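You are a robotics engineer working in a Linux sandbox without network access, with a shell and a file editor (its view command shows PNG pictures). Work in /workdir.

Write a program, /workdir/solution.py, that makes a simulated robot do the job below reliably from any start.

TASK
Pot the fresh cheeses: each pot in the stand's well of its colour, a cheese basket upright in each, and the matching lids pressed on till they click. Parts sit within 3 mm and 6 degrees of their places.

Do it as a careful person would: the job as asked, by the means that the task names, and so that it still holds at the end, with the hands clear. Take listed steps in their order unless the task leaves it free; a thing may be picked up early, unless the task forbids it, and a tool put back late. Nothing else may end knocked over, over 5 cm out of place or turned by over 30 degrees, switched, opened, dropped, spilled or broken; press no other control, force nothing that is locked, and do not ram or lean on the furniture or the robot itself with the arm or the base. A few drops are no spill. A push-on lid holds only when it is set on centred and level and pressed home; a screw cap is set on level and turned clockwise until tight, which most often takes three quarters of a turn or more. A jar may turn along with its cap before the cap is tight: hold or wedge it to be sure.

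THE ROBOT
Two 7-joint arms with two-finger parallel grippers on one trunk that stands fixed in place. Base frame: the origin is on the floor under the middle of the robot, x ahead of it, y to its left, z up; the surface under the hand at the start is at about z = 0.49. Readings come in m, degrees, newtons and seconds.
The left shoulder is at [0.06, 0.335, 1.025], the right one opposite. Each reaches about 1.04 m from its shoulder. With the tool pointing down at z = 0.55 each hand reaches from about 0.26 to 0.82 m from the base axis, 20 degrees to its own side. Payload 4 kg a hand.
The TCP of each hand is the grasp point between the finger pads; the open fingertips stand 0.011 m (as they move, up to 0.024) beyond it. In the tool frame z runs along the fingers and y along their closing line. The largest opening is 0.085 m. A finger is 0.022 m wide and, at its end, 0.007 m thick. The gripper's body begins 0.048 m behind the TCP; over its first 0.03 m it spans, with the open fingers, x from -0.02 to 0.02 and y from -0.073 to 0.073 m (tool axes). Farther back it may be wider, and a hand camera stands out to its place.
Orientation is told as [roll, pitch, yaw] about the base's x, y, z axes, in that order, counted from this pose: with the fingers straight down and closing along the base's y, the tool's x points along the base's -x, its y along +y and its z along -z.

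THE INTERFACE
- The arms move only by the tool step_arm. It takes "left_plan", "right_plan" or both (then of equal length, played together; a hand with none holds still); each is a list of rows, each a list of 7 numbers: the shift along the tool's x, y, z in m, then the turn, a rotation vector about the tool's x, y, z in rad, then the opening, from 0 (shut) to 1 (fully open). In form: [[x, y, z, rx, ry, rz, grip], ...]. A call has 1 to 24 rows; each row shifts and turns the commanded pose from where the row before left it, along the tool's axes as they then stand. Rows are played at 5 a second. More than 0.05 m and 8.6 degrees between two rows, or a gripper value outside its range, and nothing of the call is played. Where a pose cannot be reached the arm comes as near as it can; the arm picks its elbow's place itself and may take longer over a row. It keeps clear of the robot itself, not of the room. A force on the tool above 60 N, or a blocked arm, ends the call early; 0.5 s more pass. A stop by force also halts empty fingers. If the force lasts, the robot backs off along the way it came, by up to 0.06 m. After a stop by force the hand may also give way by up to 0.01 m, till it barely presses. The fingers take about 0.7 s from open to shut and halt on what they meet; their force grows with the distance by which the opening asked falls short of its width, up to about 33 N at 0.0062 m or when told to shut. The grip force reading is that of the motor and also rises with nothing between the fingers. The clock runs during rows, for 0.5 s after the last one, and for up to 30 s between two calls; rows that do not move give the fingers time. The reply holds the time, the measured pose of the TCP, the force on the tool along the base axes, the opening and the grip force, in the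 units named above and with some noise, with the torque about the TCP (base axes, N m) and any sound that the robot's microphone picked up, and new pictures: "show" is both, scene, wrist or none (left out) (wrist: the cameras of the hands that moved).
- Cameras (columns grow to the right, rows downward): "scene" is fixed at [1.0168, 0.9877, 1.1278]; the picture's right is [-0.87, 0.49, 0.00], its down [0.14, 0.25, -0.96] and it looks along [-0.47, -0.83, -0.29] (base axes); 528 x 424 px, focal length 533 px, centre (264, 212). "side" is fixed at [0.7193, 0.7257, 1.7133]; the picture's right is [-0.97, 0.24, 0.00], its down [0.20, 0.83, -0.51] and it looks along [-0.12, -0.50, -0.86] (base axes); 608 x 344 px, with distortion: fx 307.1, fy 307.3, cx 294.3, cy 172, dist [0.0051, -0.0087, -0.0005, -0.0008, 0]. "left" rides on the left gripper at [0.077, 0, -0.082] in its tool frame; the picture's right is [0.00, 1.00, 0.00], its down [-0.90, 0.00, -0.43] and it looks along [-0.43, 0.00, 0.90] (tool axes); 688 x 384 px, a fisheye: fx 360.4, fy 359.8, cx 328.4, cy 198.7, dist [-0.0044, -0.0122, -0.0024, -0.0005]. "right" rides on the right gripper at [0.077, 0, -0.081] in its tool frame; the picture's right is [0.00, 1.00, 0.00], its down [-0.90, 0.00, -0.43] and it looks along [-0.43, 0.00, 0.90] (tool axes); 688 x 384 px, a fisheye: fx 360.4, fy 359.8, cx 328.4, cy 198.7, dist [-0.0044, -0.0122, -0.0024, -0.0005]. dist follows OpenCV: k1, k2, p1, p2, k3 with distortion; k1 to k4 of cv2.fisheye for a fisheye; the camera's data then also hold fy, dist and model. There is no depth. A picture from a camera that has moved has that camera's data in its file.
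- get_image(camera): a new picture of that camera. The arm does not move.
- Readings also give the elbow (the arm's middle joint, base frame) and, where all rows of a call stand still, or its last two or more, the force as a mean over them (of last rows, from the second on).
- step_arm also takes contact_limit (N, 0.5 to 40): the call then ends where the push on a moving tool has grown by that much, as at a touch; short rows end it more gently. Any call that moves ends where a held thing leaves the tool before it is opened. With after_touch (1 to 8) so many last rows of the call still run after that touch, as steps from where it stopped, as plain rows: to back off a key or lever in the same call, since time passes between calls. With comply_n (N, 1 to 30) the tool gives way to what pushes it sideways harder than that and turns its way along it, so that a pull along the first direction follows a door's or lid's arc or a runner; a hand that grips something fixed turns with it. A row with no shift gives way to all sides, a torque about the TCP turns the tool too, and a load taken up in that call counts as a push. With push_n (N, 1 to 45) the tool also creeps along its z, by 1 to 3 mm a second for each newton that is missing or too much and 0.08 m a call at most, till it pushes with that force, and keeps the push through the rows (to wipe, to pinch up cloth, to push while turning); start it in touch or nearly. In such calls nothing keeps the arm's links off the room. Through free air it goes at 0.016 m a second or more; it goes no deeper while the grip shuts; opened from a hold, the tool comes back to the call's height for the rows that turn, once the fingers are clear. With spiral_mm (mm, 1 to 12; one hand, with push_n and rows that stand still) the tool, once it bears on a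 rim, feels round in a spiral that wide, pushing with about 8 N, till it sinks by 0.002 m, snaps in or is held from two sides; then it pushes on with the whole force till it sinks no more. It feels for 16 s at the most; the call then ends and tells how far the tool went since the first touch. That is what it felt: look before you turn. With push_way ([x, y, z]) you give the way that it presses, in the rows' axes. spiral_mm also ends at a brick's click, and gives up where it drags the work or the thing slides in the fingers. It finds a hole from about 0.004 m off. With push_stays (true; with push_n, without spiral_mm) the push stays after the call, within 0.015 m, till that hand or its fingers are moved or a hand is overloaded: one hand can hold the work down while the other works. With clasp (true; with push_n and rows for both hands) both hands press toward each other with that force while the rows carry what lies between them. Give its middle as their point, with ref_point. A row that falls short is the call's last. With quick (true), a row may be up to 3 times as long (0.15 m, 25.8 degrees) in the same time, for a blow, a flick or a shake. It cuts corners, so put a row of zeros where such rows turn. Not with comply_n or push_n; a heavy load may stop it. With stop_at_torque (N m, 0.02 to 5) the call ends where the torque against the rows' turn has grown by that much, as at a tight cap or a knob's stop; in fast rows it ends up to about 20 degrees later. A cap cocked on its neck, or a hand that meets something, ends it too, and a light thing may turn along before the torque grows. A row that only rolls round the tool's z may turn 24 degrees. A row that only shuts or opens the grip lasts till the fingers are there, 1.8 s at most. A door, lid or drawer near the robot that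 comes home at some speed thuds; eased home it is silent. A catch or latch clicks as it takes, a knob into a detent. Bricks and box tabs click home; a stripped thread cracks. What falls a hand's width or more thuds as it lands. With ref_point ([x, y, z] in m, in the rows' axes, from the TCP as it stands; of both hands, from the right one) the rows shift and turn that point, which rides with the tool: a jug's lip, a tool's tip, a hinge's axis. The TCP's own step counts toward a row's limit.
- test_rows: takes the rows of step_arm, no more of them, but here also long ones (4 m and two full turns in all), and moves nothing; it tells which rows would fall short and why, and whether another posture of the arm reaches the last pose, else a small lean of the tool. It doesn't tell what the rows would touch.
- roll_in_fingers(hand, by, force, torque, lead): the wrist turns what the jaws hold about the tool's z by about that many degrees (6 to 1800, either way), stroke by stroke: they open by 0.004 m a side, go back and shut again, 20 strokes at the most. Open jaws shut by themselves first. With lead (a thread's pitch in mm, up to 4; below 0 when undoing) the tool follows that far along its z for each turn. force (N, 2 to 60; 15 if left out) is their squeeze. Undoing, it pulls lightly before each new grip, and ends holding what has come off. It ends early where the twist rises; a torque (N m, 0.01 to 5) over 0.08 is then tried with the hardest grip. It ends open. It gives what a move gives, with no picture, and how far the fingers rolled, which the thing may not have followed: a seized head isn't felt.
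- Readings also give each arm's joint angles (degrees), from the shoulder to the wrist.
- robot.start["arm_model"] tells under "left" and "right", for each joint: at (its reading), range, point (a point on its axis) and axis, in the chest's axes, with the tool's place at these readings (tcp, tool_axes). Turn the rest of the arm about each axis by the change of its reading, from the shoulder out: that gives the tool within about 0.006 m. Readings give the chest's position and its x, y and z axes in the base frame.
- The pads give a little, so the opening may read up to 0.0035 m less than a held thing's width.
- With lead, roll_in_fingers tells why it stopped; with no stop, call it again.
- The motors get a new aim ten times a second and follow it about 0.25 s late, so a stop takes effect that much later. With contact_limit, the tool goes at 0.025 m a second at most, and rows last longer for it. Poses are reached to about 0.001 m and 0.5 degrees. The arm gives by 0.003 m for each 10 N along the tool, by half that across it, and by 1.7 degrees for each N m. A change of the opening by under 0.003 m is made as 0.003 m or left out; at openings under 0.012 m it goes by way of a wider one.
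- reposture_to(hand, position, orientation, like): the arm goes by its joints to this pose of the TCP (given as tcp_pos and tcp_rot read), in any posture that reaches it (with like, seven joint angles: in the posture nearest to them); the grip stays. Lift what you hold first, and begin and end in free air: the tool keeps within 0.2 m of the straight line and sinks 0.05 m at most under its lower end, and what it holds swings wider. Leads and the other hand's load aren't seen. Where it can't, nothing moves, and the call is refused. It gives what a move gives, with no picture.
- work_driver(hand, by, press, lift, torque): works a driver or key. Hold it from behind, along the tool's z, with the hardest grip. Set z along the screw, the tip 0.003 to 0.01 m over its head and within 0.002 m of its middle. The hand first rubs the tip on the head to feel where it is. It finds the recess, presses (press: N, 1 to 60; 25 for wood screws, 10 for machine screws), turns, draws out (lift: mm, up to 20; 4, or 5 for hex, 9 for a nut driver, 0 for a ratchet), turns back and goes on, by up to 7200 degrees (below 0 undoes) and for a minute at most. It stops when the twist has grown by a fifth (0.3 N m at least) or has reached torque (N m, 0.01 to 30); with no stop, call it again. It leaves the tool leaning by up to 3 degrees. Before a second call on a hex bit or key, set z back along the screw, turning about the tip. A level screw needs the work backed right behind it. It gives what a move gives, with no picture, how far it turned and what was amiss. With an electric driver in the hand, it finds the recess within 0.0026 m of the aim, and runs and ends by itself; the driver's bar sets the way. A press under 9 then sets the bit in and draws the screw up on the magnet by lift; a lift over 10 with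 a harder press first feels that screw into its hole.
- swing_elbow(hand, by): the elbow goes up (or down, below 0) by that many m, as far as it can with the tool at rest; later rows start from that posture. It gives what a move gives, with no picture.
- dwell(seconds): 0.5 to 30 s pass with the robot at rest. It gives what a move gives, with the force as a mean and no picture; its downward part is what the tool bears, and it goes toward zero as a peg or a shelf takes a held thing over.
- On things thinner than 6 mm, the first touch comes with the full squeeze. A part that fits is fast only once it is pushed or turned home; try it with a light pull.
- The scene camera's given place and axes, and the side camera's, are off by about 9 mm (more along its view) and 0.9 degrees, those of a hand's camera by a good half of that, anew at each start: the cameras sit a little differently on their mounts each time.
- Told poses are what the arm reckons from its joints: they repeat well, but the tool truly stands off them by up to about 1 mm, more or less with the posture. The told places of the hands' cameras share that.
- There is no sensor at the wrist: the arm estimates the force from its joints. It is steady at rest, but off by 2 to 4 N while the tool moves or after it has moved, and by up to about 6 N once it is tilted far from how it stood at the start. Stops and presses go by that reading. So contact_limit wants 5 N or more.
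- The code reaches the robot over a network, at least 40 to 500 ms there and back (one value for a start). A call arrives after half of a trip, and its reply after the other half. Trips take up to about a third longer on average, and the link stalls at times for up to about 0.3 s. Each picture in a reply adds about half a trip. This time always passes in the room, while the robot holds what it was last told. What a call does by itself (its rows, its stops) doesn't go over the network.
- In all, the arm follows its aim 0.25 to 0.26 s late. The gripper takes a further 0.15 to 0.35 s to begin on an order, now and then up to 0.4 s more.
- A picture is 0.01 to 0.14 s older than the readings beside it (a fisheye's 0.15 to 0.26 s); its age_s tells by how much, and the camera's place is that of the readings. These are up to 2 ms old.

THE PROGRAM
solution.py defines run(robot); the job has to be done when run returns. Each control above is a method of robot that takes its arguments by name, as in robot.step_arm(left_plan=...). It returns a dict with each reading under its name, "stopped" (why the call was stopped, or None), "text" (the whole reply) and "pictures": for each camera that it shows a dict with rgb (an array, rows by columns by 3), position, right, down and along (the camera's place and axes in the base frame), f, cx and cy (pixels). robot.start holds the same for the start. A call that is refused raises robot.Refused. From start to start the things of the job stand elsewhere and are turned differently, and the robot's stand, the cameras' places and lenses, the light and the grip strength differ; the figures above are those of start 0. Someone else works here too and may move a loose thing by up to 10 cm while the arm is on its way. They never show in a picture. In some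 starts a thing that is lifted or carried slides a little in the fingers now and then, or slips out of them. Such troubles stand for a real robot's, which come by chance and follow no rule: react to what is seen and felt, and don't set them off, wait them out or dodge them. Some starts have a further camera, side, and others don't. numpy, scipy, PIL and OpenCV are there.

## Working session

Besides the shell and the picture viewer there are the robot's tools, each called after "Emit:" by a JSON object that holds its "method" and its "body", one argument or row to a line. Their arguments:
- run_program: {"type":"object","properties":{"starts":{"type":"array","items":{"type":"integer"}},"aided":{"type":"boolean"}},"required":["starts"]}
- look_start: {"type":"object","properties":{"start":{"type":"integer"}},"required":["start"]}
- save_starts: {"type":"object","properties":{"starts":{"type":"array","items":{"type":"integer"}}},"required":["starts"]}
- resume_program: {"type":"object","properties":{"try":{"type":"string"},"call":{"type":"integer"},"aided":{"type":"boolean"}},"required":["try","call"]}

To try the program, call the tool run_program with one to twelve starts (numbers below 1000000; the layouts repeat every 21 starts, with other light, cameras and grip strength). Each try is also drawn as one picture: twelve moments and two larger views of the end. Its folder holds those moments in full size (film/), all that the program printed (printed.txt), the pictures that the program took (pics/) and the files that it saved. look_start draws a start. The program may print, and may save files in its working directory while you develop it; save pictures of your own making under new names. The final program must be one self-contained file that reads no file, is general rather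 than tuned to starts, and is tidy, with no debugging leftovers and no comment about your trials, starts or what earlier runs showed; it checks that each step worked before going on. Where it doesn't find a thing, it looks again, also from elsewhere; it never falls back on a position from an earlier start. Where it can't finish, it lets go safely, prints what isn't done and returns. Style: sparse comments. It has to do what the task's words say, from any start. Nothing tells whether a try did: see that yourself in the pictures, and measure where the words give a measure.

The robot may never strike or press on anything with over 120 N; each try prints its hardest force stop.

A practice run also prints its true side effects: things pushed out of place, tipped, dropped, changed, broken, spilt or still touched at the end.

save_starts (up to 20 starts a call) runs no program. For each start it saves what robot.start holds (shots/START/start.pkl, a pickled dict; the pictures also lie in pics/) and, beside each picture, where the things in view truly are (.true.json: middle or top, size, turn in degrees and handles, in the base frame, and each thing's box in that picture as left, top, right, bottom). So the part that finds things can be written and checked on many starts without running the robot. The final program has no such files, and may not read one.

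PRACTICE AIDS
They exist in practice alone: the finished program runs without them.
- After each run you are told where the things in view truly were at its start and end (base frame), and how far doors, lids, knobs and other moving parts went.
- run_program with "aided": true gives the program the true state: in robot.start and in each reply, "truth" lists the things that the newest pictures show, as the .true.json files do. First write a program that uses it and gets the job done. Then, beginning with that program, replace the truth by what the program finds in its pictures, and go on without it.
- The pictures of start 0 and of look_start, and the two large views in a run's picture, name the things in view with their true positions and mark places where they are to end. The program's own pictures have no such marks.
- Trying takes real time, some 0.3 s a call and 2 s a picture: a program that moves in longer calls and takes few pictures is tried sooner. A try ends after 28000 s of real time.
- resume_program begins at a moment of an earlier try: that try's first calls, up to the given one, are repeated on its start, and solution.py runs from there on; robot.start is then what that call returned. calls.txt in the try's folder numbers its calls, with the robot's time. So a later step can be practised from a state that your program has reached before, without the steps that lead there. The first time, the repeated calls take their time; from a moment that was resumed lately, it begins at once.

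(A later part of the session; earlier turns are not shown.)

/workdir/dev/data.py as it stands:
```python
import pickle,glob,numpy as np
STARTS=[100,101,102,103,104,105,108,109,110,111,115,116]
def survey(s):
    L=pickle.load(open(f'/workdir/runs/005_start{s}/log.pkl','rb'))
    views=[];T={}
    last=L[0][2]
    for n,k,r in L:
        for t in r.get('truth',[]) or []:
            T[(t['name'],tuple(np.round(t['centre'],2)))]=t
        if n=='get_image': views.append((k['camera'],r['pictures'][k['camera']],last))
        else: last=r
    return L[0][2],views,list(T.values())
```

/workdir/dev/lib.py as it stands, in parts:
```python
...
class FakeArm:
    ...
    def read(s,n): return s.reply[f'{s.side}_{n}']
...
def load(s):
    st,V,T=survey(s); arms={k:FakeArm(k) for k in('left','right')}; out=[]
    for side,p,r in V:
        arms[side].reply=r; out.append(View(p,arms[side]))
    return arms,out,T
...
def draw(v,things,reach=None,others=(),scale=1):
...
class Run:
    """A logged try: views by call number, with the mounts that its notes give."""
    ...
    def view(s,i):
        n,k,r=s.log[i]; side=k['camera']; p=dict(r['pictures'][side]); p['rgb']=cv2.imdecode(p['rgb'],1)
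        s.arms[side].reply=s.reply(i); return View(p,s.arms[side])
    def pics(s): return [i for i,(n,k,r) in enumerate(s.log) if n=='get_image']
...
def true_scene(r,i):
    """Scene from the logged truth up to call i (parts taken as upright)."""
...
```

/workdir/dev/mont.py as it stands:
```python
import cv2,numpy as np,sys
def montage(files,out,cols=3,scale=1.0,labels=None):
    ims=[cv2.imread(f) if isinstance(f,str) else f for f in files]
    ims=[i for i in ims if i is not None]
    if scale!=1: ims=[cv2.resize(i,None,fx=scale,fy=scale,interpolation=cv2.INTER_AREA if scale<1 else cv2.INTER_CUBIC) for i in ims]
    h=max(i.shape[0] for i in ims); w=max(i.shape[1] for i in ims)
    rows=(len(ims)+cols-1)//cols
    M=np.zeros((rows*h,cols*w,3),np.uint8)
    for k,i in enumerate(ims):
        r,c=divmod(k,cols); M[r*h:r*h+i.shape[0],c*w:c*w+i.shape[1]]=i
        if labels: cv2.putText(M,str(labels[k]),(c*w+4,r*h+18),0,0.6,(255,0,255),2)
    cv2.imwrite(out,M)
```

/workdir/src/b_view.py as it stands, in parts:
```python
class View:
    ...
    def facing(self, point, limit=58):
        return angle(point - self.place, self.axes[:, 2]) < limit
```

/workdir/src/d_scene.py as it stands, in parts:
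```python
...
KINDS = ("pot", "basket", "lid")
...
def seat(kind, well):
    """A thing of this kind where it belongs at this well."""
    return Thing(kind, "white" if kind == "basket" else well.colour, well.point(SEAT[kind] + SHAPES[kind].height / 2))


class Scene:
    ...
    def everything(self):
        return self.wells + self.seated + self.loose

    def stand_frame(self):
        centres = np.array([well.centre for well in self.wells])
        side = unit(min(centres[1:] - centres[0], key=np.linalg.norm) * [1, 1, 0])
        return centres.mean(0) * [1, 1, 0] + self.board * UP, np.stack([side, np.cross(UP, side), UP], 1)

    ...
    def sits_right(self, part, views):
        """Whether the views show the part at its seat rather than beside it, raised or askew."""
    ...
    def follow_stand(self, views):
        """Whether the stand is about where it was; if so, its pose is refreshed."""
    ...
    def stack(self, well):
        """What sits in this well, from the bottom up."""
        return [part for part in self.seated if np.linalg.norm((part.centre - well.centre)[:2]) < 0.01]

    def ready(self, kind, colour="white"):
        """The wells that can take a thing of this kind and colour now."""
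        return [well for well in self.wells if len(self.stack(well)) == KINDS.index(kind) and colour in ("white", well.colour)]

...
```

```bash
cd /workdir && cat src/e_arm.py src/f_plan.py
```

```text
class Trouble(Exception):
    """A step did not go as planned; the job looks again and goes on."""


def hand_points(*widths):
    """Points all over the fingers, the palm, the camera and the wrist, in the tool frame."""
    boxes = [box for width in widths for box in finger_boxes(width)]
    boxes += [np.array(box) for box in ([(-0.038, -0.045, -0.15), (0.038, 0.045, -0.063)],
                                        [(0.04, -0.025, -0.115), (0.098, 0.025, -0.07)],
                                        [(-0.048, -0.048, -0.22), (0.085, 0.048, -0.15)])]
    return np.array([p for box in boxes for p in itertools.product(*np.linspace(box.min(0), box.max(0), 3).T)])


class Arm:
    def __init__(self, robot, side):
        self.robot, self.side, self.reply = robot, side, robot.start
        model = robot.start["arm_model"][side]
        chest, axes = np.array(robot.start["chest position"]), np.array(robot.start["chest axes"])
        self.shoulder, elbow, wrist, tcp = (chest + np.array(p) @ axes for p in (*model["point"][1::2], model["tcp"]))
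        self.links = [np.linalg.norm(a - b) for a, b in ((elbow, self.shoulder), (wrist, elbow), (tcp, wrist))]
        self.sense, self.zero = -np.sign(np.dot(model["axis"][6], model["tool_axes"][2])), 0.0
        self.zero = model["at"][6] - self.roll(wrist - elbow, (np.array(model["tool_axes"]) @ axes).T)
        self.outward = 1 if side == "left" else -1
        self.aim, self.width, self.held, self.heard = self.pose(), OPENING, None, ""
        self.floor = self.aim[0][2] - 0.06
        self.mount, self.grey = np.zeros(6), np.float32([0.31, 0.32, 0.335])

    def read(self, name):
        return self.reply[f"{self.side}_{name}"]

    def pose(self):
        R = Rotation.from_euler("xyz", self.read("tcp_rot"), degrees=True).as_matrix() @ DOWN
        return np.array(self.read("tcp_pos")), R

    def roll(self, forearm, R):
        hinge = np.cross(forearm, R[..., 2])
        turned = np.degrees(np.arctan2(np.sum(hinge * R[..., 1], -1), np.sum(hinge * R[..., 0], -1)))
        return (self.zero + self.sense * turned + 180) % 360 - 180

    def posture(self, p, R):
        """Distance from shoulder to wrist and the wrist's three joint angles, with the elbow up and a little out."""
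        upper, fore, hand = self.links
        span = p - hand * R[..., 2] - self.shoulder
        stretch, line = np.linalg.norm(span, axis=-1, keepdims=True), unit(span)
        along, up = (upper ** 2 - fore ** 2 + stretch ** 2) / (2 * stretch), unit(UP - line * line[..., 2:])
        bend = 0.93 * up + 0.37 * self.outward * np.cross(up, line)
        forearm = span - along * line - np.sqrt(np.maximum(upper ** 2 - along ** 2, 0)) * bend
        yaw = angle(np.cross(bend, line), np.cross(forearm, R[..., 2]))
        return stretch[..., 0], yaw, angle(forearm, R[..., 2]), self.roll(forearm, R)

    def strain(self, p, R):
        """Zero for an easy pose, growing toward the arm's limits, infinite beyond them."""
        stretch, yaw, pitch, roll = self.posture(p, R)
        over = np.stack(np.broadcast_arrays(
            (stretch - sum(self.links[:2]) + 0.045) / 0.033, (0.46 - stretch) / 0.08, (yaw - 55) / 40, (pitch - 95) / 15,
            (42 - pitch) / 20, (np.abs(roll) - 90) / 55, (-self.outward * p[..., 1] - 0.16) / 0.15))
        return np.where(over.max(0) > 1, np.inf, (np.maximum(over, 0) ** 2).sum(0))

    def lifted(self, p, R, held=None):
        """The position, raised till the hand and its load clear everything on the work top."""
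        points = np.vstack([HAND, *([held.hull()] if held else [])])
        lowest = (R[..., 2, :] @ points.T).min(-1)
        return p + np.maximum(self.floor - lowest - p[..., 2], 0)[..., None] * UP

    def play(self, rows, **options):
        for first in range(0, len(rows), 24):
            plan = [[*map(float, row), self.width / OPENING] for row in rows[first:first + 24]]
            self.reply = self.robot.step_arm(**{f"{self.side}_plan": plan}, **options)
            self.heard += "".join(line for line in self.reply["text"].splitlines() if line.startswith("heard"))
            if self.reply["stopped"]:
                self.aim = self.pose()
                return False
        return True

    def follow(self, way, pace=0.04, **options):
        """Move through the poses in straight lines; tells whether nothing stopped the arm."""
        rows, (p0, R0) = [], self.aim
        for p, R in way:
            v = rotvec(R0.T @ R)
            count = int(np.ceil(max(np.linalg.norm(p - p0) / pace, np.linalg.norm(v) / 0.145)))
            rows += [[*(p - p0) @ R0 @ turn(v * i / count) / count, *v / count] for i in range(count)]
            p0, R0 = p, R
        self.aim = way[-1]
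        return self.play(rows + [np.zeros(6)], **options)

    def off_by(self, p, R):
        at, turned = self.pose()
        return np.linalg.norm(at - p) + 0.1 * np.linalg.norm(rotvec(turned.T @ R))

    def move(self, way):
        """Follow the way through free air and make sure of its end."""
        for _ in range(3):
            if not self.follow(way):
                raise Trouble(f"the {self.side} arm was stopped: {self.reply['stopped']}")
            self.aim, way = self.pose(), way[-1:]
            if self.off_by(*way[0]) < 0.004:
                return
        raise Trouble(f"the {self.side} arm fell short")

    def travel(self, p, R):
        """Go to the pose above everything, turning the wrist the way that keeps it within its range."""
        p0, R0 = self.aim
        (lean0, twist0), (lean, twist) = lean_twist(R0), lean_twist(R)
        routes = []
        for end, dip in itertools.product(twist + 2 * np.pi * np.arange(-1, 2), (0, 0.5, 1)):
            count = 3 + int(max(abs(end - twist0), np.linalg.norm(lean - lean0)) / 0.55)
            s = np.linspace(0, 1, count)[:, None]
            turns = attitude((lean0 + (lean - lean0) * s) * (1 - dip * np.sin(np.pi * s)), twist0 + (end - twist0) * s)
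            places = self.lifted(p0 + (p - p0) * s, turns, self.held)
            roll = np.unwrap(self.posture(places, turns)[3], period=360)
            overrun = abs(roll[-1] - roll[0] + self.read("joint angles")[6]) / 30
            routes.append((overrun + dip + np.minimum(self.strain(places, turns), 4).max(), list(zip(places, turns))))
        self.move(min(routes, key=lambda route: route[0])[1] + [(p, R)])

    def feel(self, way):
        """Follow the way slowly, or till something is touched; tells whether the hand got to its end."""
        return self.follow(way, pace=0.01, contact_limit=9)

    def push(self, force, **options):
        """Press straight down on what the hand or its load touches."""
        self.play(np.zeros((8, 6)), push_n=force, push_way=list(map(float, -UP @ self.aim[1])), **options)
        self.aim = self.pose()

    def snapped(self):
        return "snap" in self.heard

    def holding(self):
        return self.held is not None and self.read("grip_width") > self.width + 0.004

    def grip(self, width):
        self.width = min(width, OPENING)
        self.play([np.zeros(6)])

    def look(self):
        return View(self.robot.get_image(camera=self.side)["pictures"][self.side], self)

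    def observe(self, target, distance, facing=180, slant=0):
        """Look at the target from about this distance, side and slant, or as near to that as is easy."""
        out, options = unit((target - self.shoulder) * [1, 1, 0]), []
        for extra, twist in itertools.product(range(0, 50, 10), range(facing - 90, facing + 91, 15)):
            gaze = unit(np.tan(np.radians(extra)) * out + np.tan(np.radians(slant)) * heading(twist) - UP)
            R = attitude(swing(-UP, gaze), np.radians(twist)) @ turn(swing(GAZE, UP))
            p = self.lifted(target - distance * gaze - R @ LENS, R, self.held)
            options.append((self.strain(p, R) + extra / 15 + abs(twist - facing) / 45, p, R))
        cost, p, R = min(options, key=lambda option: option[0])
        if cost == np.inf:
            return []
        try:
            self.travel(p, R)
        except Trouble:
            if self.held:
                raise
        return [self.look()]

    def wound(self):
        """Whether the arm has drifted far from its usual posture."""
        joints = self.read("joint angles")
        return abs(joints[0]) > 100 or joints[1] < -5 or not -100 < joints[2] < 20 or abs(joints[4]) > 110 or joints[5] < 5

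    def park(self):
        """Draw back beside the shoulder, where the other arm has room, and unwind if need be."""
        p, R = self.shoulder + [0.37, 0.14 * self.outward, 0.06], attitude(np.zeros(3), np.pi)
        if self.off_by(p, R) > 0.01:
            with contextlib.suppress(Trouble):
                self.travel(p, R)
        if self.wound() and self.pose()[0][2] > self.floor + 0.1:
            with contextlib.suppress(self.robot.Refused):
                self.reply = self.robot.reposture_to(hand=self.side, position=list(map(float, p)), orientation=[0, 0, 180],
                                                     like=[0, 20, -25, 90, 10, 80, float(self.posture(p, R)[3])])
            self.aim = self.pose()
            note('unwound', self.side, self.read("joint angles"))


HAND = hand_points(OPENING, 0.0)


WIDTH = {"pot": 0.058, "basket": 0.044, "lid": 0.059}
ENTRY = {"pot": 0.014, "basket": 0.046, "lid": 0.019}
# Height of the pinch on the thing, how far the fingertips reach past it, and the cost of so shallow a grip.
GRIPS = {"pot": ((0.0415, 0.017, 0), (0.0415, 0.011, 0.8), (0.0415, 0.005, 3)),
         "basket": ((0.047, 0.008, 0), (0.036, 0.013, 0), (0.036, 0.008, 0.8), (0.036, 0.004, 3), (0.02, 0.005, 3)),
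         "lid": ((0.0125, 0.0075, 0), (0.0135, 0.006, 0.2), (0.014, 0.004, 0.5))}
FOOT_GRIPS = {"pot": ((0.016, 0.011, 0),), "basket": ((0.02, 0.012, 0),), "lid": ((0.007, 0.0075, 0), (0.005, 0.005, 0.5))}
SKEWS = [sign * skew for skew in (10, 20, 30, 45, 60, 75, 90, 105, 120, 135, 150) for sign in (1, -1)]
TWISTS = turn(np.radians(np.arange(0, 360, 10))[:, None] * UP)
ROOMY, TIGHT = 0.02, 0.008
HAND_AROUND = {(kind, spare): hand_points(WIDTH[kind], WIDTH[kind] + spare) for kind in KINDS for spare in (ROOMY, TIGHT)}
STANDOFF = 0.1

Place = collections.namedtuple("Place", "cost p R goal well", defaults=(None,) * 4)
NOWHERE = Place(np.inf)


def in_hand(thing, skew, height, bite):
    """The thing in the tool frame, gripped across its axis with the tool skewed from it by that many degrees."""
    axis = turn([0, np.radians(skew), 0]) @ -UP
    pinch = (fingertip(WIDTH[thing.kind]) - bite) * UP
    return Thing(thing.kind, thing.colour, pinch - axis * (height - thing.shape.height / 2), axis)


def aligned(held, axis):
    """The tool's attitudes, all round this axis, that bring the held thing into line with it."""
    return turn(swing(UP, axis)) @ TWISTS @ turn(swing(held.axis, UP))


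def last_bit(held):
    """How far short of its seat the thing has to be let go, so that the fingertips stay off the rim that takes it."""
    if held.kind == "lid":
        return 0.0
    width = WIDTH[held.kind]
    tips = np.array(list(itertools.product((-0.011, 0.011), (-width / 2, width / 2), [fingertip(width)])))
    return max(ENTRY[held.kind] + 0.0025 - ((tips - held.point(0)) @ held.axis).min(), 0.0)


class Planner:
    """Chooses hands, grips and places. A thing that cannot go straight home is set down in between."""

    def __init__(self, scene, arms):
        self.scene, self.arms, self.failed = scene, arms, []

    def hover(self, arm, p, R, held):
        """Where the camera sees the place past the held thing."""
        return arm.lifted(p + 0.07 * UP - 0.035 * unit(R[..., 0] * [1, 1, 0]), R, held)

    def standoff(self, arm, p, R):
        return arm.lifted(p - STANDOFF * R[..., 2], R)

    def cheapest(self, arm, costs, places, attitudes, hand, skip):
        """Of these poses, the best one in which the hand has room: its cost and its index."""
        best = np.inf, None
        for i in np.argsort(costs)[:150]:
            if costs[i] >= best[0]:
                break
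            p, R = places[i], attitudes[i]
            below, beside = self.scene.clearance(np.vstack([p + (hand - back * UP) @ R.T for back in (0, 0.03)]), skip)
            if below > 0.002 and beside > 0.002:
                failures = sum(side == arm.side and np.linalg.norm(p - q) < 0.03 and np.trace(R.T @ Q) > 2.7
                               for side, q, Q in self.failed)
                tight = 1.5 * ramp(beside, 0.016, 0.002) ** 2 + ramp(below, 0.0045, 0.002)
                best = min(best, (costs[i] + tight + 2 * failures, i))
        return best

    def grasp(self, arm, thing, held, spare):
        """The best pose from which the arm takes the thing so that it is held like this."""
        R = aligned(held, thing.axis)
        p, gaze = thing.centre - R @ held.centre, R @ GAZE
        costs = arm.strain(p, R) + arm.strain(self.standoff(arm, p, R), R) + arm.strain(arm.lifted(p, R, held), R)
        costs += (np.maximum(angle(gaze, -UP) - 30, 0) / 40) ** 2 + 0.3 * np.maximum(gaze[:, 0], 0)
        costs[R[:, 2, 2] > -0.5] = np.inf
        cost, i = self.cheapest(arm, costs, p, R, HAND_AROUND[thing.kind, spare], [thing])
        return Place(cost, p[i], R[i]) if cost < np.inf else NOWHERE

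    def release(self, arm, held, centres, costs, attitudes, skip):
        """The best of these places for the held thing's middle, in the best of these attitudes."""
        R = np.tile(attitudes, (len(centres), 1, 1))
        p = np.repeat(centres, len(attitudes), 0) - R @ held.centre
        costs = np.ravel(costs) + arm.strain(p, R) + arm.strain(self.hover(arm, p, R, held), R)
        costs[R[:, 2, 2] > -0.4] = np.inf
        cost, i = self.cheapest(arm, costs, p, R, HAND_AROUND[held.kind, ROOMY], skip)
        return Place(cost, p[i], R[i], held.moved(p[i], R[i])) if cost < np.inf else NOWHERE

    def into(self, arm, held, well, attitudes, thing=None):
        goal, skew, gap = seat(held.kind, well), angle(held.axis, -UP), last_bit(held)
        if skew > 38 or gap > 0.016:
            return NOWHERE
        costs = (skew / 22) ** 2 + 0.3 * np.maximum((attitudes @ GAZE)[:, 0], 0)
        place = self.release(arm, held, [goal.centre + gap * UP], costs, attitudes, [thing, *self.scene.stack(well)])
        return place._replace(goal=goal, well=well) if place.goal else NOWHERE

    def relays(self, thing):
        """A few free spots within easy reach of both arms, with their costs."""
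        points, costs = self.scene.spots(thing)
        R = np.broadcast_to(attitude(np.zeros(3), np.pi), (len(points), 3, 3))
        costs = costs + sum(np.minimum(arm.strain(points + height * UP, R), 2) for arm in self.arms for height in (0.03, 0.15))
        chosen = []
        for i in np.argsort(costs):
            if len(chosen) < 12 and all(np.linalg.norm(points[i] - points[j]) > 0.06 for j in chosen):
                chosen.append(i)
        return points[chosen], costs[chosen]

    def aside(self, arm, held, relays, thing=None):
        """The best place in between: upright if the grip allows, else lying so that it can be stood up next."""
        (points, costs), skew = relays, angle(held.axis, -UP)
        if not len(points):
            return NOWHERE
        upright = NOWHERE
        if skew < 66:
            extra = np.repeat(costs + 2.5 + (skew / 60) ** 2, len(TWISTS))
            upright = self.release(arm, held, points + held.shape.height / 2 * UP, extra, aligned(held, UP), [thing])
        if upright.cost < 7 or skew < 25:
            return upright
        lying = Thing(held.kind, held.colour, np.zeros(3), [1, 0, 0]).lay().rest_on(0)
        R = TWISTS @ min(aligned(held, lying.axis), key=lambda option: option[2, 2])
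        centres, onward = (points + lying.centre)[:, None], (TWISTS @ attitude([0, 0.7, 0], 0))[None]
        later = np.min([other.strain(centres, onward) + other.strain(centres + 0.1 * UP, onward) for other in self.arms], axis=0)
        extra = costs[:, None] + 7 + ((skew - 90) / 45) ** 2 + later
        return min(upright, self.release(arm, held, centres[:, 0], extra, R, [thing]), key=lambda place: place.cost)

    def place(self, arm, held, relays, thing=None):
        """Where to take the held thing: home if that is easy enough."""
        homes = [self.into(arm, held, well, aligned(held, UP), thing) for well in self.scene.ready(held.kind, held.colour)]
        best = min([NOWHERE, *homes], key=lambda place: place.cost)
        return best if best.cost < 2.5 else min(best, self.aside(arm, held, relays, thing), key=lambda place: place.cost)

    def adjust(self, arm, place):
        """The same place for the thing as it sits in the fingers now, with the least turn of the hand."""
        R = (turn(swing(place.R @ arm.held.axis, place.goal.axis)) @ place.R)[None]
        if place.well:
            return self.into(arm, arm.held, place.well, R)
        return self.release(arm, arm.held, [place.goal.centre], 0, R, [])

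    def pick(self, thing, spare):
        """The arm and pose for the grip that brings the thing furthest on its way, or None."""
        best, relays = (np.inf, None), self.relays(thing)
        grips = (FOOT_GRIPS if thing.axis[2] < -0.5 else GRIPS)[thing.kind]
        for skew, (height, bite, shallow), arm in itertools.product([0, *SKEWS], grips, self.arms):
            held = in_hand(thing, skew, height, bite)
            grasp = self.grasp(arm, thing, held, spare)
            cost = grasp.cost + shallow + 0.3 * (abs(skew) > 40 and height > 0.045)
            if cost + (0 if abs(skew) < 38 else 2.5 if abs(skew) < 66 else 7) < best[0]:
                cost += self.place(arm, held, relays, thing).cost
                if cost < best[0]:
                    best = cost, (arm, grasp.p, grasp.R)
        note('pick', thing, best[0])
        return best[1]
```

```bash
cd /workdir && cat src/g_job.py
```

```text
class Job:
    def __init__(self, robot):
        self.arms = self.left, self.right = Arm(robot, "left"), Arm(robot, "right")
        self.scene = self.planner = self.upset = self.busy = self.bias = None
        self.clicked, self.tries = set(), collections.Counter()

    def use(self, arm):
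        (self.right if arm is self.left else self.left).park()
        if arm.wound():
            arm.park()
        return arm

    def find_stand(self):
        """Scan from the height at which the hands start till the stand's wells show."""
        for arm, x, y in ((self.left, 0.6, 0.18), (self.left, 0.55, 0.3), (self.left, 0.7, 0.1), (self.left, 0.6, 0.5),
                          (self.right, 0.6, -0.05), (self.right, 0.6, -0.25)):
            views = self.use(arm).observe(np.array([x, y, arm.floor - 0.2]), 0.33)
            wells = find_wells(views, arm.floor - np.arange(0.08, 0.42, 0.01))
            if wells:
                return arm, wells
        raise Trouble("the stand is nowhere to be seen")

    def survey(self):
        """Measure the stand, both camera mounts and all the parts together."""
        first, wells = self.find_stand()
        scene = self.scene = Scene(wells)
        self.planner = Planner(scene, self.arms)
        views = []
        for arm in sorted(self.arms, key=lambda arm: arm is not first):
            self.use(arm).floor = scene.board + 0.125
            target = scene.stand_frame()[0] + [0, 0 if arm is first else 0.13 * arm.outward, 0.02]
            own = [view for distance, facing, slant in ((0.29, 180, 33), (0.23, 120, 0), (0.28, 50, 30))
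                   for view in arm.observe(target, distance, facing * arm.outward, slant)]
            if arm is first:
                fit([[well] for well in wells], own, COARSE + FINE, LEVEL, arms=[arm])
                scene.square_up()
            fit([wells], own, FINE if arm is first else COARSE + FINE, LEVEL * (arm is first), arms=[arm])
            views += own + self.sweep(arm)
        scene.detect(views)
        fit([wells] + [[thing] for thing in scene.loose], views, FINE, LEVEL, scene.everything(), self.arms)
        for thing in scene.loose:
            scene.settle(thing, views)
        scene.chart(views)
        for arm in self.arms:
            arm.floor = scene.board + 0.11
        note('calibrated', [arm.mount for arm in self.arms], scene.board, len(views), [str(t) for t in scene.loose if not t.settled])

    def sweep(self, arm, spread=1.0):
        """Pictures from above of the arm's half of the work top."""
        middle = self.scene.stand_frame()[0]
        corners = np.array([(0.13, 0.12, 0), (0.13, 0.36, 0), (-0.11, 0.36, 0), (-0.11, 0.12, 0)]) * [1, arm.outward, 1]
        self.use(arm)
        return [view for corner in corners for view in arm.observe(middle + spread * corner, 0.36)]

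    def inspect(self, arm, place):
        """Look over a place from three sides and bring the scene up to date."""
        place = np.array([*place[:2], self.scene.board + 0.02])
        views = [view for facing, slant in ((180, 25), (140, 0), (90, 25))
                 for view in arm.observe(place, 0.3, facing * arm.outward, slant)]
        for view in views if arm.held else ():
            view.hide(arm.held.moved(*view.tool))
        self.scene.update(views)

    def in_fingers(self, view, held):
        """Where the view shows the thing that was about so in the hand: the pose, its score and the old pose's."""
        (p, R), others = view.tool, self.scene.wells + self.scene.seated
        rocks = held.kind == "pot"
        freedom = np.kron(np.eye(2), R) @ np.diag([0.01, 0.001 + 0.003 * rocks, 0.01, 0.02 + 0.15 * rocks, 0.2, 0])
        before, usual = held.moved(p, R).match([view], others)
        if usual < 12:
            return held, 0.0, 0.0
        slips = itertools.product((-0.005, 0, 0.006, 0.012), (0, 0.15, -0.15), [COARSE[2:]])
        options = []
        for drop, tilt, reaches in ((0, 0, FINE[2:]), (0, 0, FINE), *slips):
            thing = Thing(held.kind, held.colour, held.centre, turn([0, tilt, 0]) @ held.axis).moved(p - drop * UP, R)
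            fit([[thing]], [view], reaches, freedom, others)
            score, count = thing.match([view], others)
            options.append((thing.seen_from(p, R), score / (1 + max(usual - count, 0) / (2 * count + 6))))
        return *max(options, key=lambda option: option[1] - 10 * option[0].apart(held)), before

    def approach(self, arm, thing, p, R, spare):
        """Bring the open fingers round the thing, watching it on the way; gives its pose in the tool frame."""
        scene, held = self.scene, thing.seen_from(p, R)
        self.use(arm).width = WIDTH[thing.kind] + spare
        arm.travel(self.planner.standoff(arm, p, R), R)
        for stops in ((0.075, 0.045), ()):
            view = arm.look()
            if not scene.confirm(thing, view):
                raise Trouble(f"the {thing} is not where it was")
            if scene.surprises(view, thing.centre):
                raise Trouble(f"something new lies next to the {thing}")
            R = turn(swing(R @ held.axis, thing.axis)) @ R
            p = thing.centre - R @ held.centre
            if stops:
                arm.move([(p - back * R[:, 2], R) for back in stops])
        if not arm.feel([(p - 0.037 * R[:, 2], R), (p, R)]):
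            raise Trouble(f"the hand met something on its way to the {thing}")
        return thing.seen_from(*arm.pose())

    def pick(self, arm, thing, p, R, spare):
        held, width = self.approach(arm, thing, p, R, spare), WIDTH[thing.kind]
        seen, score, _ = self.in_fingers(arm.look(), held)
        note('around', thing, held.centre, held.axis, seen.centre - held.centre, seen.axis - held.axis, score)
        if score < 0.35 or np.linalg.norm(seen.centre - held.centre) > 0.007:
            raise Trouble(f"the {thing} is not between the fingers")
        arm.grip(width - 0.014)
        if not -0.009 < arm.read("grip_width") - width < 0.004:
            raise Trouble(f"the fingers did not close on the {thing}")
        self.scene.loose.remove(thing)
        self.clicked -= {thing.colour} if thing.kind == "lid" else set()
        if not (thing.settled and seen.apart(held) < 0.004):
            held = seen
        # Later pictures are read against this one, which cancels the camera's own error.
        self.bias = seen.centre - held.centre, seen.axis - held.axis
        arm.held = Thing(held.kind, held.colour, held.centre * [1, 0, 1], unit(held.axis * [1, 0, 1]))
        p, R = arm.aim
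        arm.move([(p + 0.015 * UP, R), (arm.lifted(p - 0.06 * R[:, 2], R, arm.held), R)])

    def load_shifted(self, arm, view):
        """See how the thing sits in the fingers now; tells whether it has slid. It is then hidden in the view."""
        held, (shift, tilt) = arm.held, self.bias
        if not arm.holding():
            raise Trouble(f"the {held} slipped out of the fingers")
        expected = Thing(held.kind, held.colour, held.centre + shift, unit(held.axis + tilt))
        seen, score, before = self.in_fingers(view, expected)
        note('load', held, seen.centre - expected.centre, seen.axis - expected.axis, score, arm.read("grip_width"), held.centre, held.axis)
        slid = seen.apart(expected) > 0.0022 and score > max(before + 0.2, 0.35)
        if slid:
            arm.held = Thing(held.kind, held.colour, seen.centre - shift, unit(seen.axis - tilt))
            note('SLID', held)
        view.hide(arm.held.moved(*view.tool))
        return slid

    def put(self, arm):
        """Set the held thing down: in its place if the arm can, else in between."""
        scene, planner = self.scene, self.planner
        for attempt in range(6):
            place = (planner.place if attempt < 4 else planner.aside)(arm, arm.held, planner.relays(None))
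            if place.goal is None:
                break
            note('put', place.goal, place.goal.centre, place.goal.axis, place.cost, place.well)
            self.busy = arm, place.goal.centre
            arm.travel(planner.hover(arm, place.p, place.R, arm.held), place.R)
            view = arm.look()
            self.load_shifted(arm, view)
            if not scene.follow_stand([view]) if place.well else scene.surprises(view, place.goal.centre):
                self.inspect(arm, place.goal.centre)
            elif goal := self.lower(arm, place):
                return self.let_go(arm, goal, place.well)
            planner.failed.append((arm.side, place.p, place.R))
        raise Trouble(f"the {arm.held} could not be set down")

    def lower(self, arm, place):
        """Bring the held thing down the last way by feel; gives where it then is, or None if it does not get there."""
        touches = 0
        for _ in range(6):
            place = self.planner.adjust(arm, place)
            if place.goal is None or touches == 2:
                return None
            p, R, entry = place.p, place.R, ENTRY[arm.held.kind] - last_bit(arm.held) if place.well else 0.004
            above, middle = p + (entry + 0.009) * UP, p + R @ arm.held.centre
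            arm.move([(np.array([*p[:2], max(arm.aim[0][2], above[2])]), R), (above, R)])
            view = arm.look()
            if self.load_shifted(arm, view):
                continue
            if place.well:
                score, count = self.scene.stand_match(self.scene.wells + self.scene.seated, [view])
                note('near', score, count)
                if count > 40 and score < 0.2:
                    return None
            error = (middle - arm.held.moved(*arm.pose()).centre) * [1, 1, 0]
            arm.aim, arm.heard = arm.pose(), ""
            arm.feel([(above * UP + (arm.aim[0] + error) * [1, 1, 0] - 0.003 * UP, arm.aim[1]),
                      (p * UP + (arm.aim[0] + error) * [1, 1, 0] - 0.0015 * UP, arm.aim[1])])
            note('lowered', error, arm.pose()[0][2] - p[2], arm.read("ft_force"), bool(arm.reply["stopped"]), arm.heard)
            if not place.well:
                return place.goal
            if arm.held.kind == "lid" and not arm.snapped() and 0.0035 < arm.pose()[0][2] - p[2] < 0.01:
                arm.push(10, spiral_mm=4)
                note('spiral', arm.pose()[0] - p, arm.reply["stopped"])
            if arm.snapped() or not self.load_shifted(arm, arm.look()) and arm.pose()[0][2] - p[2] < 0.0035:
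                return place.goal
            touches += 1
            arm.move([(arm.aim[0] + (entry + 0.009) * UP, R)])
        return None

    def let_go(self, arm, goal, well):
        scene, (p, R) = self.scene, arm.aim
        arm.grip(WIDTH[goal.kind] + 0.016)
        arm.held, goal.settled = None, True
        (scene.seated if well else scene.loose).append(goal)
        if well and arm.snapped():
            self.clicked.add(goal.colour)
        arm.move([(p - 0.04 * R[:, 2], R), (self.planner.standoff(arm, p, R), R)])
        view = arm.look()
        if not well:
            if not scene.confirm(goal, view):
                raise Trouble(f"the {goal} did not stay where it was put")
        elif not (scene.follow_stand([view]) and scene.sits_right(goal, [view])):
            raise Trouble(f"the {goal} does not sit right")

    def press(self, lid):
        """Push on the lid's middle with the shut fingertips, harder each time, till it clicks."""
        options, top = [], lid.point(lid.shape.height)
        for arm, lean in itertools.product(self.arms, (0, 0.15, 0.3, 0.45)):
            R = turn(swing(-UP, unit(lean * unit((top - arm.shoulder) * [1, 1, 0]) - UP))) @ TWISTS @ DOWN
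            p = top - fingertip(0) * R[:, :, 2] + 0.011 * lean * UP
            costs = arm.strain(p, R) + arm.strain(self.planner.standoff(arm, p, R), R) + 6 * lean + 0.3 * (R @ GAZE)[:, 0]
            costs += 0.1 * np.linalg.norm(rotvec(R @ arm.aim[1].T), axis=1) + np.linalg.norm(arm.aim[0] - top)
            options.append((costs.min(), arm, p[costs.argmin()], R[costs.argmin()]))
        cost, arm, p, R = min(options, key=lambda option: option[0])
        if cost == np.inf:
            raise Trouble(f"the {lid} is out of reach")
        self.busy, before = (arm, top), lid.centre
        self.use(arm).travel(self.planner.standoff(arm, p, R), R)
        view = arm.look()
        if not (self.scene.follow_stand([view]) and self.scene.sits_right(lid, [view])):
            raise Trouble(f"the {lid} is not where it was")
        p = p + lid.centre - before
        arm.width, arm.heard = 0.0, ""
        arm.move([(p + 0.04 * UP, R)])
        arm.grip(0.0)
        arm.move([(p + 0.01 * UP, R)])
        arm.feel([(p - 0.002 * UP, R)])
        for force in (20, 32, 45):
            if not arm.snapped():
                arm.push(force)
                note('press', lid, force, arm.pose()[0] - p, arm.read("ft_force"), arm.heard, arm.reply["stopped"])
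        if arm.snapped():
            self.clicked.add(lid.colour)
        arm.move([(p + 0.05 * UP, R)])
        if not arm.snapped():
            raise Trouble(f"the {lid} did not click")

    def ditch(self, arm):
        """Set down what the hand holds, on a free spot if it can get to one."""
        place = self.planner.aside(arm, arm.held, self.planner.relays(None))
        if place.goal is not None:
            with contextlib.suppress(Trouble):
                arm.travel(self.planner.hover(arm, place.p, place.R, arm.held), place.R)
                arm.move([(place.p + 0.04 * UP, place.R)])
        p, R = arm.pose()
        if arm.holding():
            arm.feel([(p - (arm.held.moved(p, R).hull()[:, 2].min() - self.scene.table + 0.01) * UP, R)])
        self.busy = arm, p

    def recover(self):
        """Free the hand, rise clear and look over the place where things went wrong."""
        arm, self.upset = self.busy[0], False
        arm.aim = arm.pose()
        if arm.holding():
            self.ditch(arm)
        arm.held, arm.aim = None, arm.pose()
        p, R = arm.aim
        arm.grip(arm.read("grip_width") + 0.016)
        arm.follow([(arm.lifted(p - 0.05 * R[:, 2], R), R)])
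        arm.aim, arm.width = arm.pose(), OPENING
        self.inspect(self.use(arm), p)
        if np.linalg.norm((self.busy[1] - p)[:2]) > 0.12:
            self.inspect(arm, self.busy[1])

    def unclicked(self):
        return [part for part in self.scene.seated if part.kind == "lid" and part.colour not in self.clicked]

    def allowed(self, key, limit):
        self.tries[key] += 1
        return self.tries[key] <= limit

    def carry(self, thing, spare):
        """Take the thing a step on its way, opening the fingers this much wider than it; tells whether that can be done."""
        plan = self.planner.pick(thing, spare)
        if not (plan and self.allowed(str(thing), 40 if thing.kind == "basket" else 14)):
            return False
        arm, p, R = plan
        self.busy = arm, thing.centre
        self.planner.failed.append((arm.side, p, R))
        self.pick(arm, thing, p, R, spare)
        self.planner.failed.pop()
        self.put(arm)
        return True

    def advance(self, kind):
        """Take the next step with things of this kind; tells whether there was one."""
        scene = self.scene
        for lid in self.unclicked():
            if self.allowed(lid, 2):
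                self.press(lid)
                return True
            if self.allowed(("reseat", lid.colour), 2):
                scene.seated.remove(lid)
                scene.loose.append(lid)
                return True
        things = [thing for thing in scene.loose if thing.kind == kind and scene.ready(kind, thing.colour)]
        things.sort(key=lambda thing: np.linalg.norm(thing.centre - scene.stand_frame()[0]))
        if any(self.carry(thing, spare) for spare in (ROOMY, TIGHT) for thing in things):
            return True
        for gap, other in sorted(((thing.distance(other.hull()).min(), other) for thing in things for other in scene.loose
                                  if other not in things), key=lambda pair: pair[0]):
            if gap < 0.05 and self.allowed(("make room", kind), 4) and self.carry(other, ROOMY):
                return True
        if scene.ready(kind) and self.allowed(("search", kind), 3):
            spread = 0.7 + 0.25 * self.tries["search", kind]
            scene.update([view for arm in self.arms for view in self.sweep(arm, spread)])
            return True
        return False

    def stage(self, kind):
        """Bring every thing of this kind to its place."""
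        for _ in range(60):
            try:
                if self.upset:
                    self.recover()
                if not self.advance(kind):
                    return
            except Trouble as trouble:
                note('TROUBLE', trouble)
                self.upset = True

    def undone(self):
        scene = self.scene
        left = [f"no {kind} at the {well.colour} well" for well in scene.wells for kind in KINDS[len(scene.stack(well)):]]
        return left + [f"the {lid} has not clicked" for lid in self.unclicked()]

    def work(self):
        self.survey()
        for _ in range(3):
            for kind in KINDS:
                self.stage(kind)
            self.inspect(self.use(self.left), self.scene.stand_frame()[0])
            if not self.undone():
                break
        return self.undone()


def run(robot):
    job = Job(robot)
    try:
        undone = job.work()
    except (Trouble, robot.Refused) as trouble:
        undone = [str(trouble), *(job.undone() if job.scene else ["nothing is potted"])]
    with contextlib.suppress(Trouble, robot.Refused):
        if any(arm.held for arm in job.arms):
            job.recover()
        for arm in job.arms:
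            arm.park()
    print("Not done: " + "; ".join(undone) if undone else "All four cheeses are potted.")
```

```bash
cd /workdir && cat dev/lib.py dev/t12.py dev/sum.py dev/x_flip.py dev/sub.py dev/v.py; ls runs
```

```text
import sys,glob,pickle,types,numpy as np,cv2
sys.path.insert(0,'/workdir/dev')
np.set_printoptions(linewidth=220,precision=3,suppress=True)
for f in sorted(glob.glob('/workdir/src/*.py')): exec(compile(open(f).read(),f,'exec'))
from data import *
from mont import montage
class FakeArm:
    def __init__(s,side): s.side=side; s.mount=np.zeros(6); s.grey=np.float32([.31,.32,.335])
    def read(s,n): return s.reply[f'{s.side}_{n}']
    def pose(s): return np.array(s.read("tcp_pos")), Rotation.from_euler("xyz", s.read("tcp_rot"), degrees=True).as_matrix() @ DOWN
def load(s):
    st,V,T=survey(s); arms={k:FakeArm(k) for k in('left','right')}; out=[]
    for side,p,r in V:
        arms[side].reply=r; out.append(View(p,arms[side]))
    return arms,out,T
PAL=dict(red=(0,0,255),yellow=(0,255,255),green=(0,200,0),blue=(255,80,0),white=(255,255,255),board=(70,70,70),wood=(60,100,140))
def labels(v):
    im=sum(v.layers[k][...,None]/255*np.array(c) for k,c in PAL.items())
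    im=np.uint8(np.clip(im,0,255)); im[v.free==0]=v.rgb[...,::-1][v.free==0]//2+np.uint8([60,0,60]); return im
def true_things(T):
    out=[]
    st=[t for t in T if t['name']=='pot stand'][0]
    Rz=turn(UP*np.radians(st['yaw']+90)); c=np.array(st['centre']); c[2]=0.805
    for col,(dx,dy) in dict(blue=(-1,-1),red=(-1,1),yellow=(1,-1),green=(1,1)).items():
        out.append(Thing('well',col,c+Rz@[dx*0.046,dy*0.048,0]))
    for t in T:
        n=t['name']
        if 'basket' in n: out.append(Thing('basket','white',t['centre']))
        elif n.endswith('lid'): out.append(Thing('lid',n.split()[0],t['centre']))
        elif n.endswith('pot'): out.append(Thing('pot',n.split()[0],t['centre']))
        else: continue
        out[-1].truth=t
    return out
def draw(v,things,reach=None,others=(),scale=1):
    im=cv2.resize(v.rgb[...,::-1].copy(),None,fx=scale,fy=scale,interpolation=cv2.INTER_CUBIC)
    P=lambda X:np.int32(np.round(((v.project(X)+.5)*scale-.5)))
    for t in things:
        if angle(t.centre-v.place,v.axes[:,2])>58: continue
        X,o,_=t.contour(v,others)
        for u in P(X): cv2.circle(im,tuple(map(int,u)),1,(255,0,255),-1)
        if reach:
            X,o,g,m=t.edges(v,reach,others)
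            for u,k in zip(P(X+o*g[:,None]),m):
                if k>0.15: cv2.circle(im,tuple(map(int,u)),1,(255,255,0) if k>.4 else (0,0,0),-1)
    return im
VERB=False
def note(*a):
    if VERB: print(*[('%.4f'%x if isinstance(x,(float,np.floating)) else x) for x in a])
import re
class Run:
    """A logged try: views by call number, with the mounts that its notes give."""
    def __init__(s,name):
        s.dir=glob.glob(f'/workdir/runs/{name}*')[0]; s.log=pickle.load(open(s.dir+'/log.pkl','rb')); s.notes=open(s.dir+'/notes.txt').read()
        s.arms={k:FakeArm(k) for k in('left','right')}
        m=re.search(r'calibrated \[array\((\[.*?\])\), array\((\[.*?\])\)\] ([\d.]+)',s.notes)
        if m: s.arms['left'].mount=np.array(eval(m[1])); s.arms['right'].mount=np.array(eval(m[2])); s.board=float(m[3])
    def reply(s,i):
        while 'left_tcp_pos' not in s.log[i][2]: i-=1
        return s.log[i][2]
    def view(s,i):
        n,k,r=s.log[i]; side=k['camera']; p=dict(r['pictures'][side]); p['rgb']=cv2.imdecode(p['rgb'],1)
        s.arms[side].reply=s.reply(i); return View(p,s.arms[side])
    def pics(s): return [i for i,(n,k,r) in enumerate(s.log) if n=='get_image']
    def truth(s,i): return s.log[i][2].get('truth')
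def true_scene(r,i):
    """Scene from the logged truth up to call i (parts taken as upright)."""
    T=r.truth(i); st=None
    for j in range(i,-1,-1):
        st=[t for t in r.truth(j) or [] if t['name']=='pot stand']
        if st: break
    things=true_things([t for t in T if t['name']!='pot stand']+st); sc=Scene(things[:4])
    side=r.log[i][1].get('camera','left'); a=r.arms[side]; a.reply=r.reply(i); p=a.pose()[0]; sc.inhand=None
    for t in sorted(things[4:],key=lambda t:t.centre[2]):
        w=min(sc.wells,key=lambda w:np.linalg.norm((w.centre-t.centre)[:2]))
        if np.linalg.norm((w.centre-t.centre)[:2])<0.004 and abs(t.centre[2]-(0.798+SEAT[t.kind]+t.shape.height/2))<0.003: sc.seated.append(t)
        elif np.linalg.norm(t.centre-p)<0.055 and t.centre[2]>0.83: sc.inhand=t
        else: sc.loose.append(t)
    return sc
"""Offline: stand search on logged inspect views, with a seated part forgotten (should find) or a phantom missing (should not)."""
exec(open('/workdir/dev/lib.py').read())
import time
VERB=True; last=[]
def note(*a):
    if a[0]=='try': last[:]=a
for name in sys.argv[1:]:
    r=Run(name); P=r.pics()
    for i in sorted({int(m) for m in re.findall(r'\[(\d+) \d+\] update',r.notes)}):
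        V=[r.view(j) for j in P if i-5<=j<=i]; sc=true_scene(r,i); mid=sc.stand_frame()[0]
        if sum(v.facing(mid,40) for v in V)<2: continue
        sc.follow_stand(V); full=list(sc.seated); tops=[s[-1] for s in map(sc.stack,sc.wells) if s]
        sc.loose=[t for t in sc.loose if np.linalg.norm((t.centre-mid)[:2])<0.0]
        for what in tops[:1]+['white','red']:
            sc.seated=[p for p in full if p is not what]; col=what if isinstance(what,str) else what.colour; sc.loose=[]
            if not sc.missing(col): continue
            real=sc.missing; sc.missing=lambda c:real(c) if c==col else []
            t0=time.time(); n=len(sc.seated); sc.search_stand(V); del sc.missing
            print(name[-3:],i,len(full),'phantom '+what if isinstance(what,str) else 'forgot '+str(what),'->','SEATED' if len(sc.seated)>n else 'LOOSE' if sc.loose else 'none',last[4],np.round(last[5]-mid,3),'tilt %.0f merit %.2f n %d  %.0fs'%(angle(last[6],UP),last[7],last[8][1],time.time()-t0),flush=True)
"""Short summary of tries: troubles, and the end state from the logged truth."""
import sys,glob,re,pickle,numpy as np
for d in [d for a in sys.argv[1:] for d in sorted(glob.glob(f'/workdir/runs/{a}*'))]:
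    try: N=open(d+'/notes.txt').read().split('\n')
    except Exception: print(d,'no notes'); continue
    ev=[]
    for l in N:
        m=re.match(r'\[(\d+) \d+\] (.*)',l)
        if not m: continue
        i,t=m[1],m[2]
        if t.startswith('TROUBLE'): ev.append(f'{i}:{t[12:60]}')
        elif t.startswith('Traceback'): ev.append(f'{i}:CRASH')
        elif t.startswith(('DROP','FLIP','spiral','NUDGE')): ev.append(f'{i}:{t[:34]}')
        elif t.startswith('unwound'): ev.append(f'{i}:unw')
        elif 'out of reach' in t: ev.append(f'{i}:reach')
        elif 'heard' in t and 'reply' in t and 'snap' not in t: ev.append(f"{i}:{re.search(r'heard: [a-z ,]*',t)[0][7:]}")
        elif t.startswith('lowered') and float(re.search(r'\] (\S+) \[',t)[1])>=0.0035: ev.append('%s:short%.0f'%(i,1000*float(re.search(r'\] (\S+) \[',t)[1])))
        elif t.startswith('SLID'): ev.append(f"{i}:slid-{t.split()[-1][0]}")
    print(d.split('/')[-1][4:],N[-2][:40],'|',' '.join(ev)[:1100])

# test: turn a lid and a basket over by telling the planner that they are upside down; nudge some placements off centre
_rng = np.random.default_rng(1)
_survey = Job.survey
def survey(self):
    _survey(self); sc = self.scene; mid = sc.stand_frame()[0]
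    for kind in ('lid', 'basket'):
        t = min((t for t in sc.loose if t.kind == kind and t.settled and t.axis[2] > .9), key=lambda t: np.linalg.norm(t.centre - mid))
        t.axis = -UP; note('FLIP', t)
        try:
            while t.axis[2] < 0.9:
                assert self.carry(t, ROOMY); t = sc.loose[-1]
        except Trouble as e:
            note('TROUBLE', e); self.recover(); continue
        sc.loose.remove(t); self.inspect(self.busy[0], t.centre); note('FLIP done', sc.loose[-1], sc.loose[-1].axis)
Job.survey = survey
_feel = Arm.feel
def feel(self, way):
    if self.held and len(way) == 2 and self.held.kind != 'basket' and self.held.moved(*self.aim).axis[2] > .99 and _rng.random() < 0.5:
        d = 0.003 * heading(_rng.uniform(0, 360)); note('NUDGE', self.held); way = [(p + d, R) for p, R in way]
    return _feel(self, way)
Arm.feel = feel
def sub(f,a,b,n=1):
    f='/workdir/'+f; s=open(f).read(); assert s.count(a)>=1,(f,a); assert n==0 or s.count(a)==n,(f,a,s.count(a)); open(f,'w').write(s.replace(a,b))
def method(f,name,new):
    """Replace a method or function by name."""
    import re
    f='/workdir/'+f; s=open(f).read(); m=re.search(r'(?m)^( *)def %s\('%name,s); assert m,name
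    ind=len(m[1]); lines=s[m.start():].split('\n'); k=1
    while k<len(lines) and (not lines[k].strip() or len(lines[k])-len(lines[k].lstrip())>ind): k+=1
    while not lines[k-1].strip(): k-=1
    rest='\n'.join(lines[k:])
    open(f,'w').write(s[:m.start()]+(new.strip('\n')+'\n' if new.strip() else '')+(rest if new.strip() else rest[1:]))
exec(open('/workdir/dev/lib.py').read())
r=Run(sys.argv[1]); ims=[]
for i in map(int,sys.argv[2:]):
    im=r.view(i).rgb[...,::-1].copy(); cv2.putText(im,str(i),(5,25),0,.8,(0,0,255),2); ims.append(im)
montage(ims,'v/a.png',2 if len(ims)<7 else 3)
003_start0
004_start0
005_start100
005_start101
005_start102
005_start103
005_start104
005_start105
005_start108
005_start109
005_start110
005_start111
005_start115
005_start116
006_start10
006_start16
007_start10
007_start16
007_start211
007_start213
007_start214
007_start216
007_start229
007_start230
008_start211
008_start216
008_start229
008_start232
008_start233
008_start238
009_start252
009_start257
009_start259
009_start260
009_start261
009_start263
009_start264
009_start265
009_start266
009_start267
009_start269
009_start270
010_start260
010_start264
010_start272
```

```bash
cd /workdir && cat > dev/t13.py <<'EOF'
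"""Offline: seat-pose score for parts that are there (top of stack) and for the next part that is not."""
exec(open('/workdir/dev/lib.py').read())
last=[]
def note(*a):
    if a[0]=='seated': last[:]=a
rows=[]
for name in sys.argv[1:]:
    r=Run(name); P=r.pics()
    for i in sorted({int(m) for m in re.findall(r'\[(\d+) \d+\] (?:update|seated)',r.notes)}):
        if i not in P: continue
        multi=all(j in P for j in (i-2,i-4))
        V=[r.view(j) for j in P if i-5*multi<=j<=i]; sc=true_scene(r,i); mid=sc.stand_frame()[0]
        if sc.inhand is not None or sum(v.facing(mid,40) for v in V)<1+multi: continue
        if not multi and len(rows)%3: rows.append(None); continue
        sc.follow_stand(V)
        for w in sc.wells:
            st=sc.stack(w)
            for there,part in ([(1,st[-1])] if st else [])+([(0,seat(KINDS[len(st)],w))] if len(st)<3 else []):
                ok=sc.sits_right(part,[v for v in V if v.facing(part.centre,45)])
                rows.append((name,i,multi,there,part.kind,ok,last[3],last[4],last[8]))
rows=[x for x in rows if x]
pickle.dump(rows,open('/workdir/dev/t13.pkl','wb'))
for multi in (1,0):
  for kind in KINDS:
    for there in (1,0):
        x=[q for q in rows if q[2]==multi and q[3]==there and q[4]==kind and q[7]>=15]
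        if x: s=np.array([q[6] for q in x]); print('multi' if multi else 'one',kind,'there' if there else 'absent',len(x),'ok',sum(q[5] for q in x),np.percentile(s,[0,5,50,95,100]))
EOF
time python3 dev/t13.py 009_start257 009_start265 009_start270 009_start252 009_start259 009_start260 009_start263 009_start266 009_start267 009_start269
```

```text
multi pot there 12 ok 12 [0.84  0.84  0.9   0.938 0.943]
multi pot absent 1 ok 0 [0.232 0.232 0.232 0.232 0.232]
multi basket there 17 ok 17 [0.744 0.771 0.829 0.913 0.919]
multi basket absent 11 ok 2 [0.12  0.13  0.313 0.516 0.541]
multi lid there 75 ok 75 [0.677 0.805 0.874 0.929 0.939]
multi lid absent 17 ok 1 [0.199 0.205 0.222 0.283 0.419]
one pot there 58 ok 58 [0.626 0.83  0.904 0.941 0.944]
one pot absent 36 ok 11 [0.076 0.188 0.314 0.812 0.858]
one basket there 90 ok 90 [0.509 0.692 0.873 0.923 0.937]
one basket absent 56 ok 11 [0.179 0.32  0.751 0.889 0.902]
one lid there 91 ok 91 [0.715 0.78  0.873 0.914 0.931]
one lid absent 86 ok 1 [0.066 0.12  0.186 0.64  0.759]
real	0m35.060s
user	0m34.867s
sys	0m0.344s
```

```bash
cd /workdir && cat > dev/q2.py <<'EOF'
exec(open('/workdir/dev/lib.py').read())
rows=pickle.load(open('dev/t13.pkl','rb'))
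bad=[x for x in rows if not x[3] and x[5] and x[7]>=15]
for x in bad: print(x[:5],'%.2f %d %.2f'%x[6:])
ims=[]
for x in [b for b in bad if b[2]][:3]+[b for b in bad if not b[2] and b[4]=='basket'][:3]+[b for b in bad if not b[2] and b[4]=='pot'][:3]:
    r=Run(x[0]); v=r.view(x[1]); sc=true_scene(r,x[1]); parts=[seat(x[4],w) for w in sc.ready(x[4]) ]
    im=draw(v,parts,0.002,sc.everything()); cv2.putText(im,f'{x[1]} {x[4]}',(5,25),0,.8,(0,0,255),2); ims.append(im)
montage(ims,'v/a.png',3)
EOF
python3 dev/q2.py
```

```text
('009_start257', 86, False, 0, 'basket') 0.86 48 0.92
('009_start257', 132, True, 0, 'basket') 0.39 54 0.43
('009_start265', 53, False, 0, 'pot') 0.31 48 0.28
('009_start265', 92, False, 0, 'pot') 0.76 35 0.81
('009_start265', 150, False, 0, 'basket') 0.87 26 0.89
('009_start270', 69, False, 0, 'basket') 0.42 37 0.47
('009_start270', 82, True, 0, 'basket') 0.49 62 0.47
('009_start252', 53, False, 0, 'basket') 0.89 43 0.94
('009_start259', 69, False, 0, 'pot') 0.34 54 0.35
('009_start259', 86, False, 0, 'basket') 0.89 25 0.89
('009_start260', 69, False, 0, 'basket') 0.87 21 0.87
('009_start260', 69, False, 0, 'pot') 0.34 36 0.35
('009_start260', 69, False, 0, 'pot') 0.36 56 0.40
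('009_start260', 86, False, 0, 'basket') 0.87 48 0.94
('009_start260', 205, False, 0, 'lid') 0.34 22 0.32
('009_start263', 124, False, 0, 'pot') 0.35 54 0.36
('009_start263', 258, True, 0, 'lid') 0.42 129 0.52
('009_start266', 52, False, 0, 'pot') 0.30 32 0.32
('009_start266', 52, False, 0, 'basket') 0.90 41 0.91
('009_start267', 69, False, 0, 'pot') 0.33 54 0.34
('009_start267', 69, False, 0, 'pot') 0.86 40 0.87
('009_start267', 103, False, 0, 'pot') 0.31 44 0.36
('009_start267', 103, False, 0, 'basket') 0.87 25 0.88
('009_start267', 154, False, 0, 'basket') 0.80 28 0.83
('009_start269', 69, False, 0, 'pot') 0.36 33 0.28
('009_start269', 86, False, 0, 'basket') 0.90 48 0.91
```

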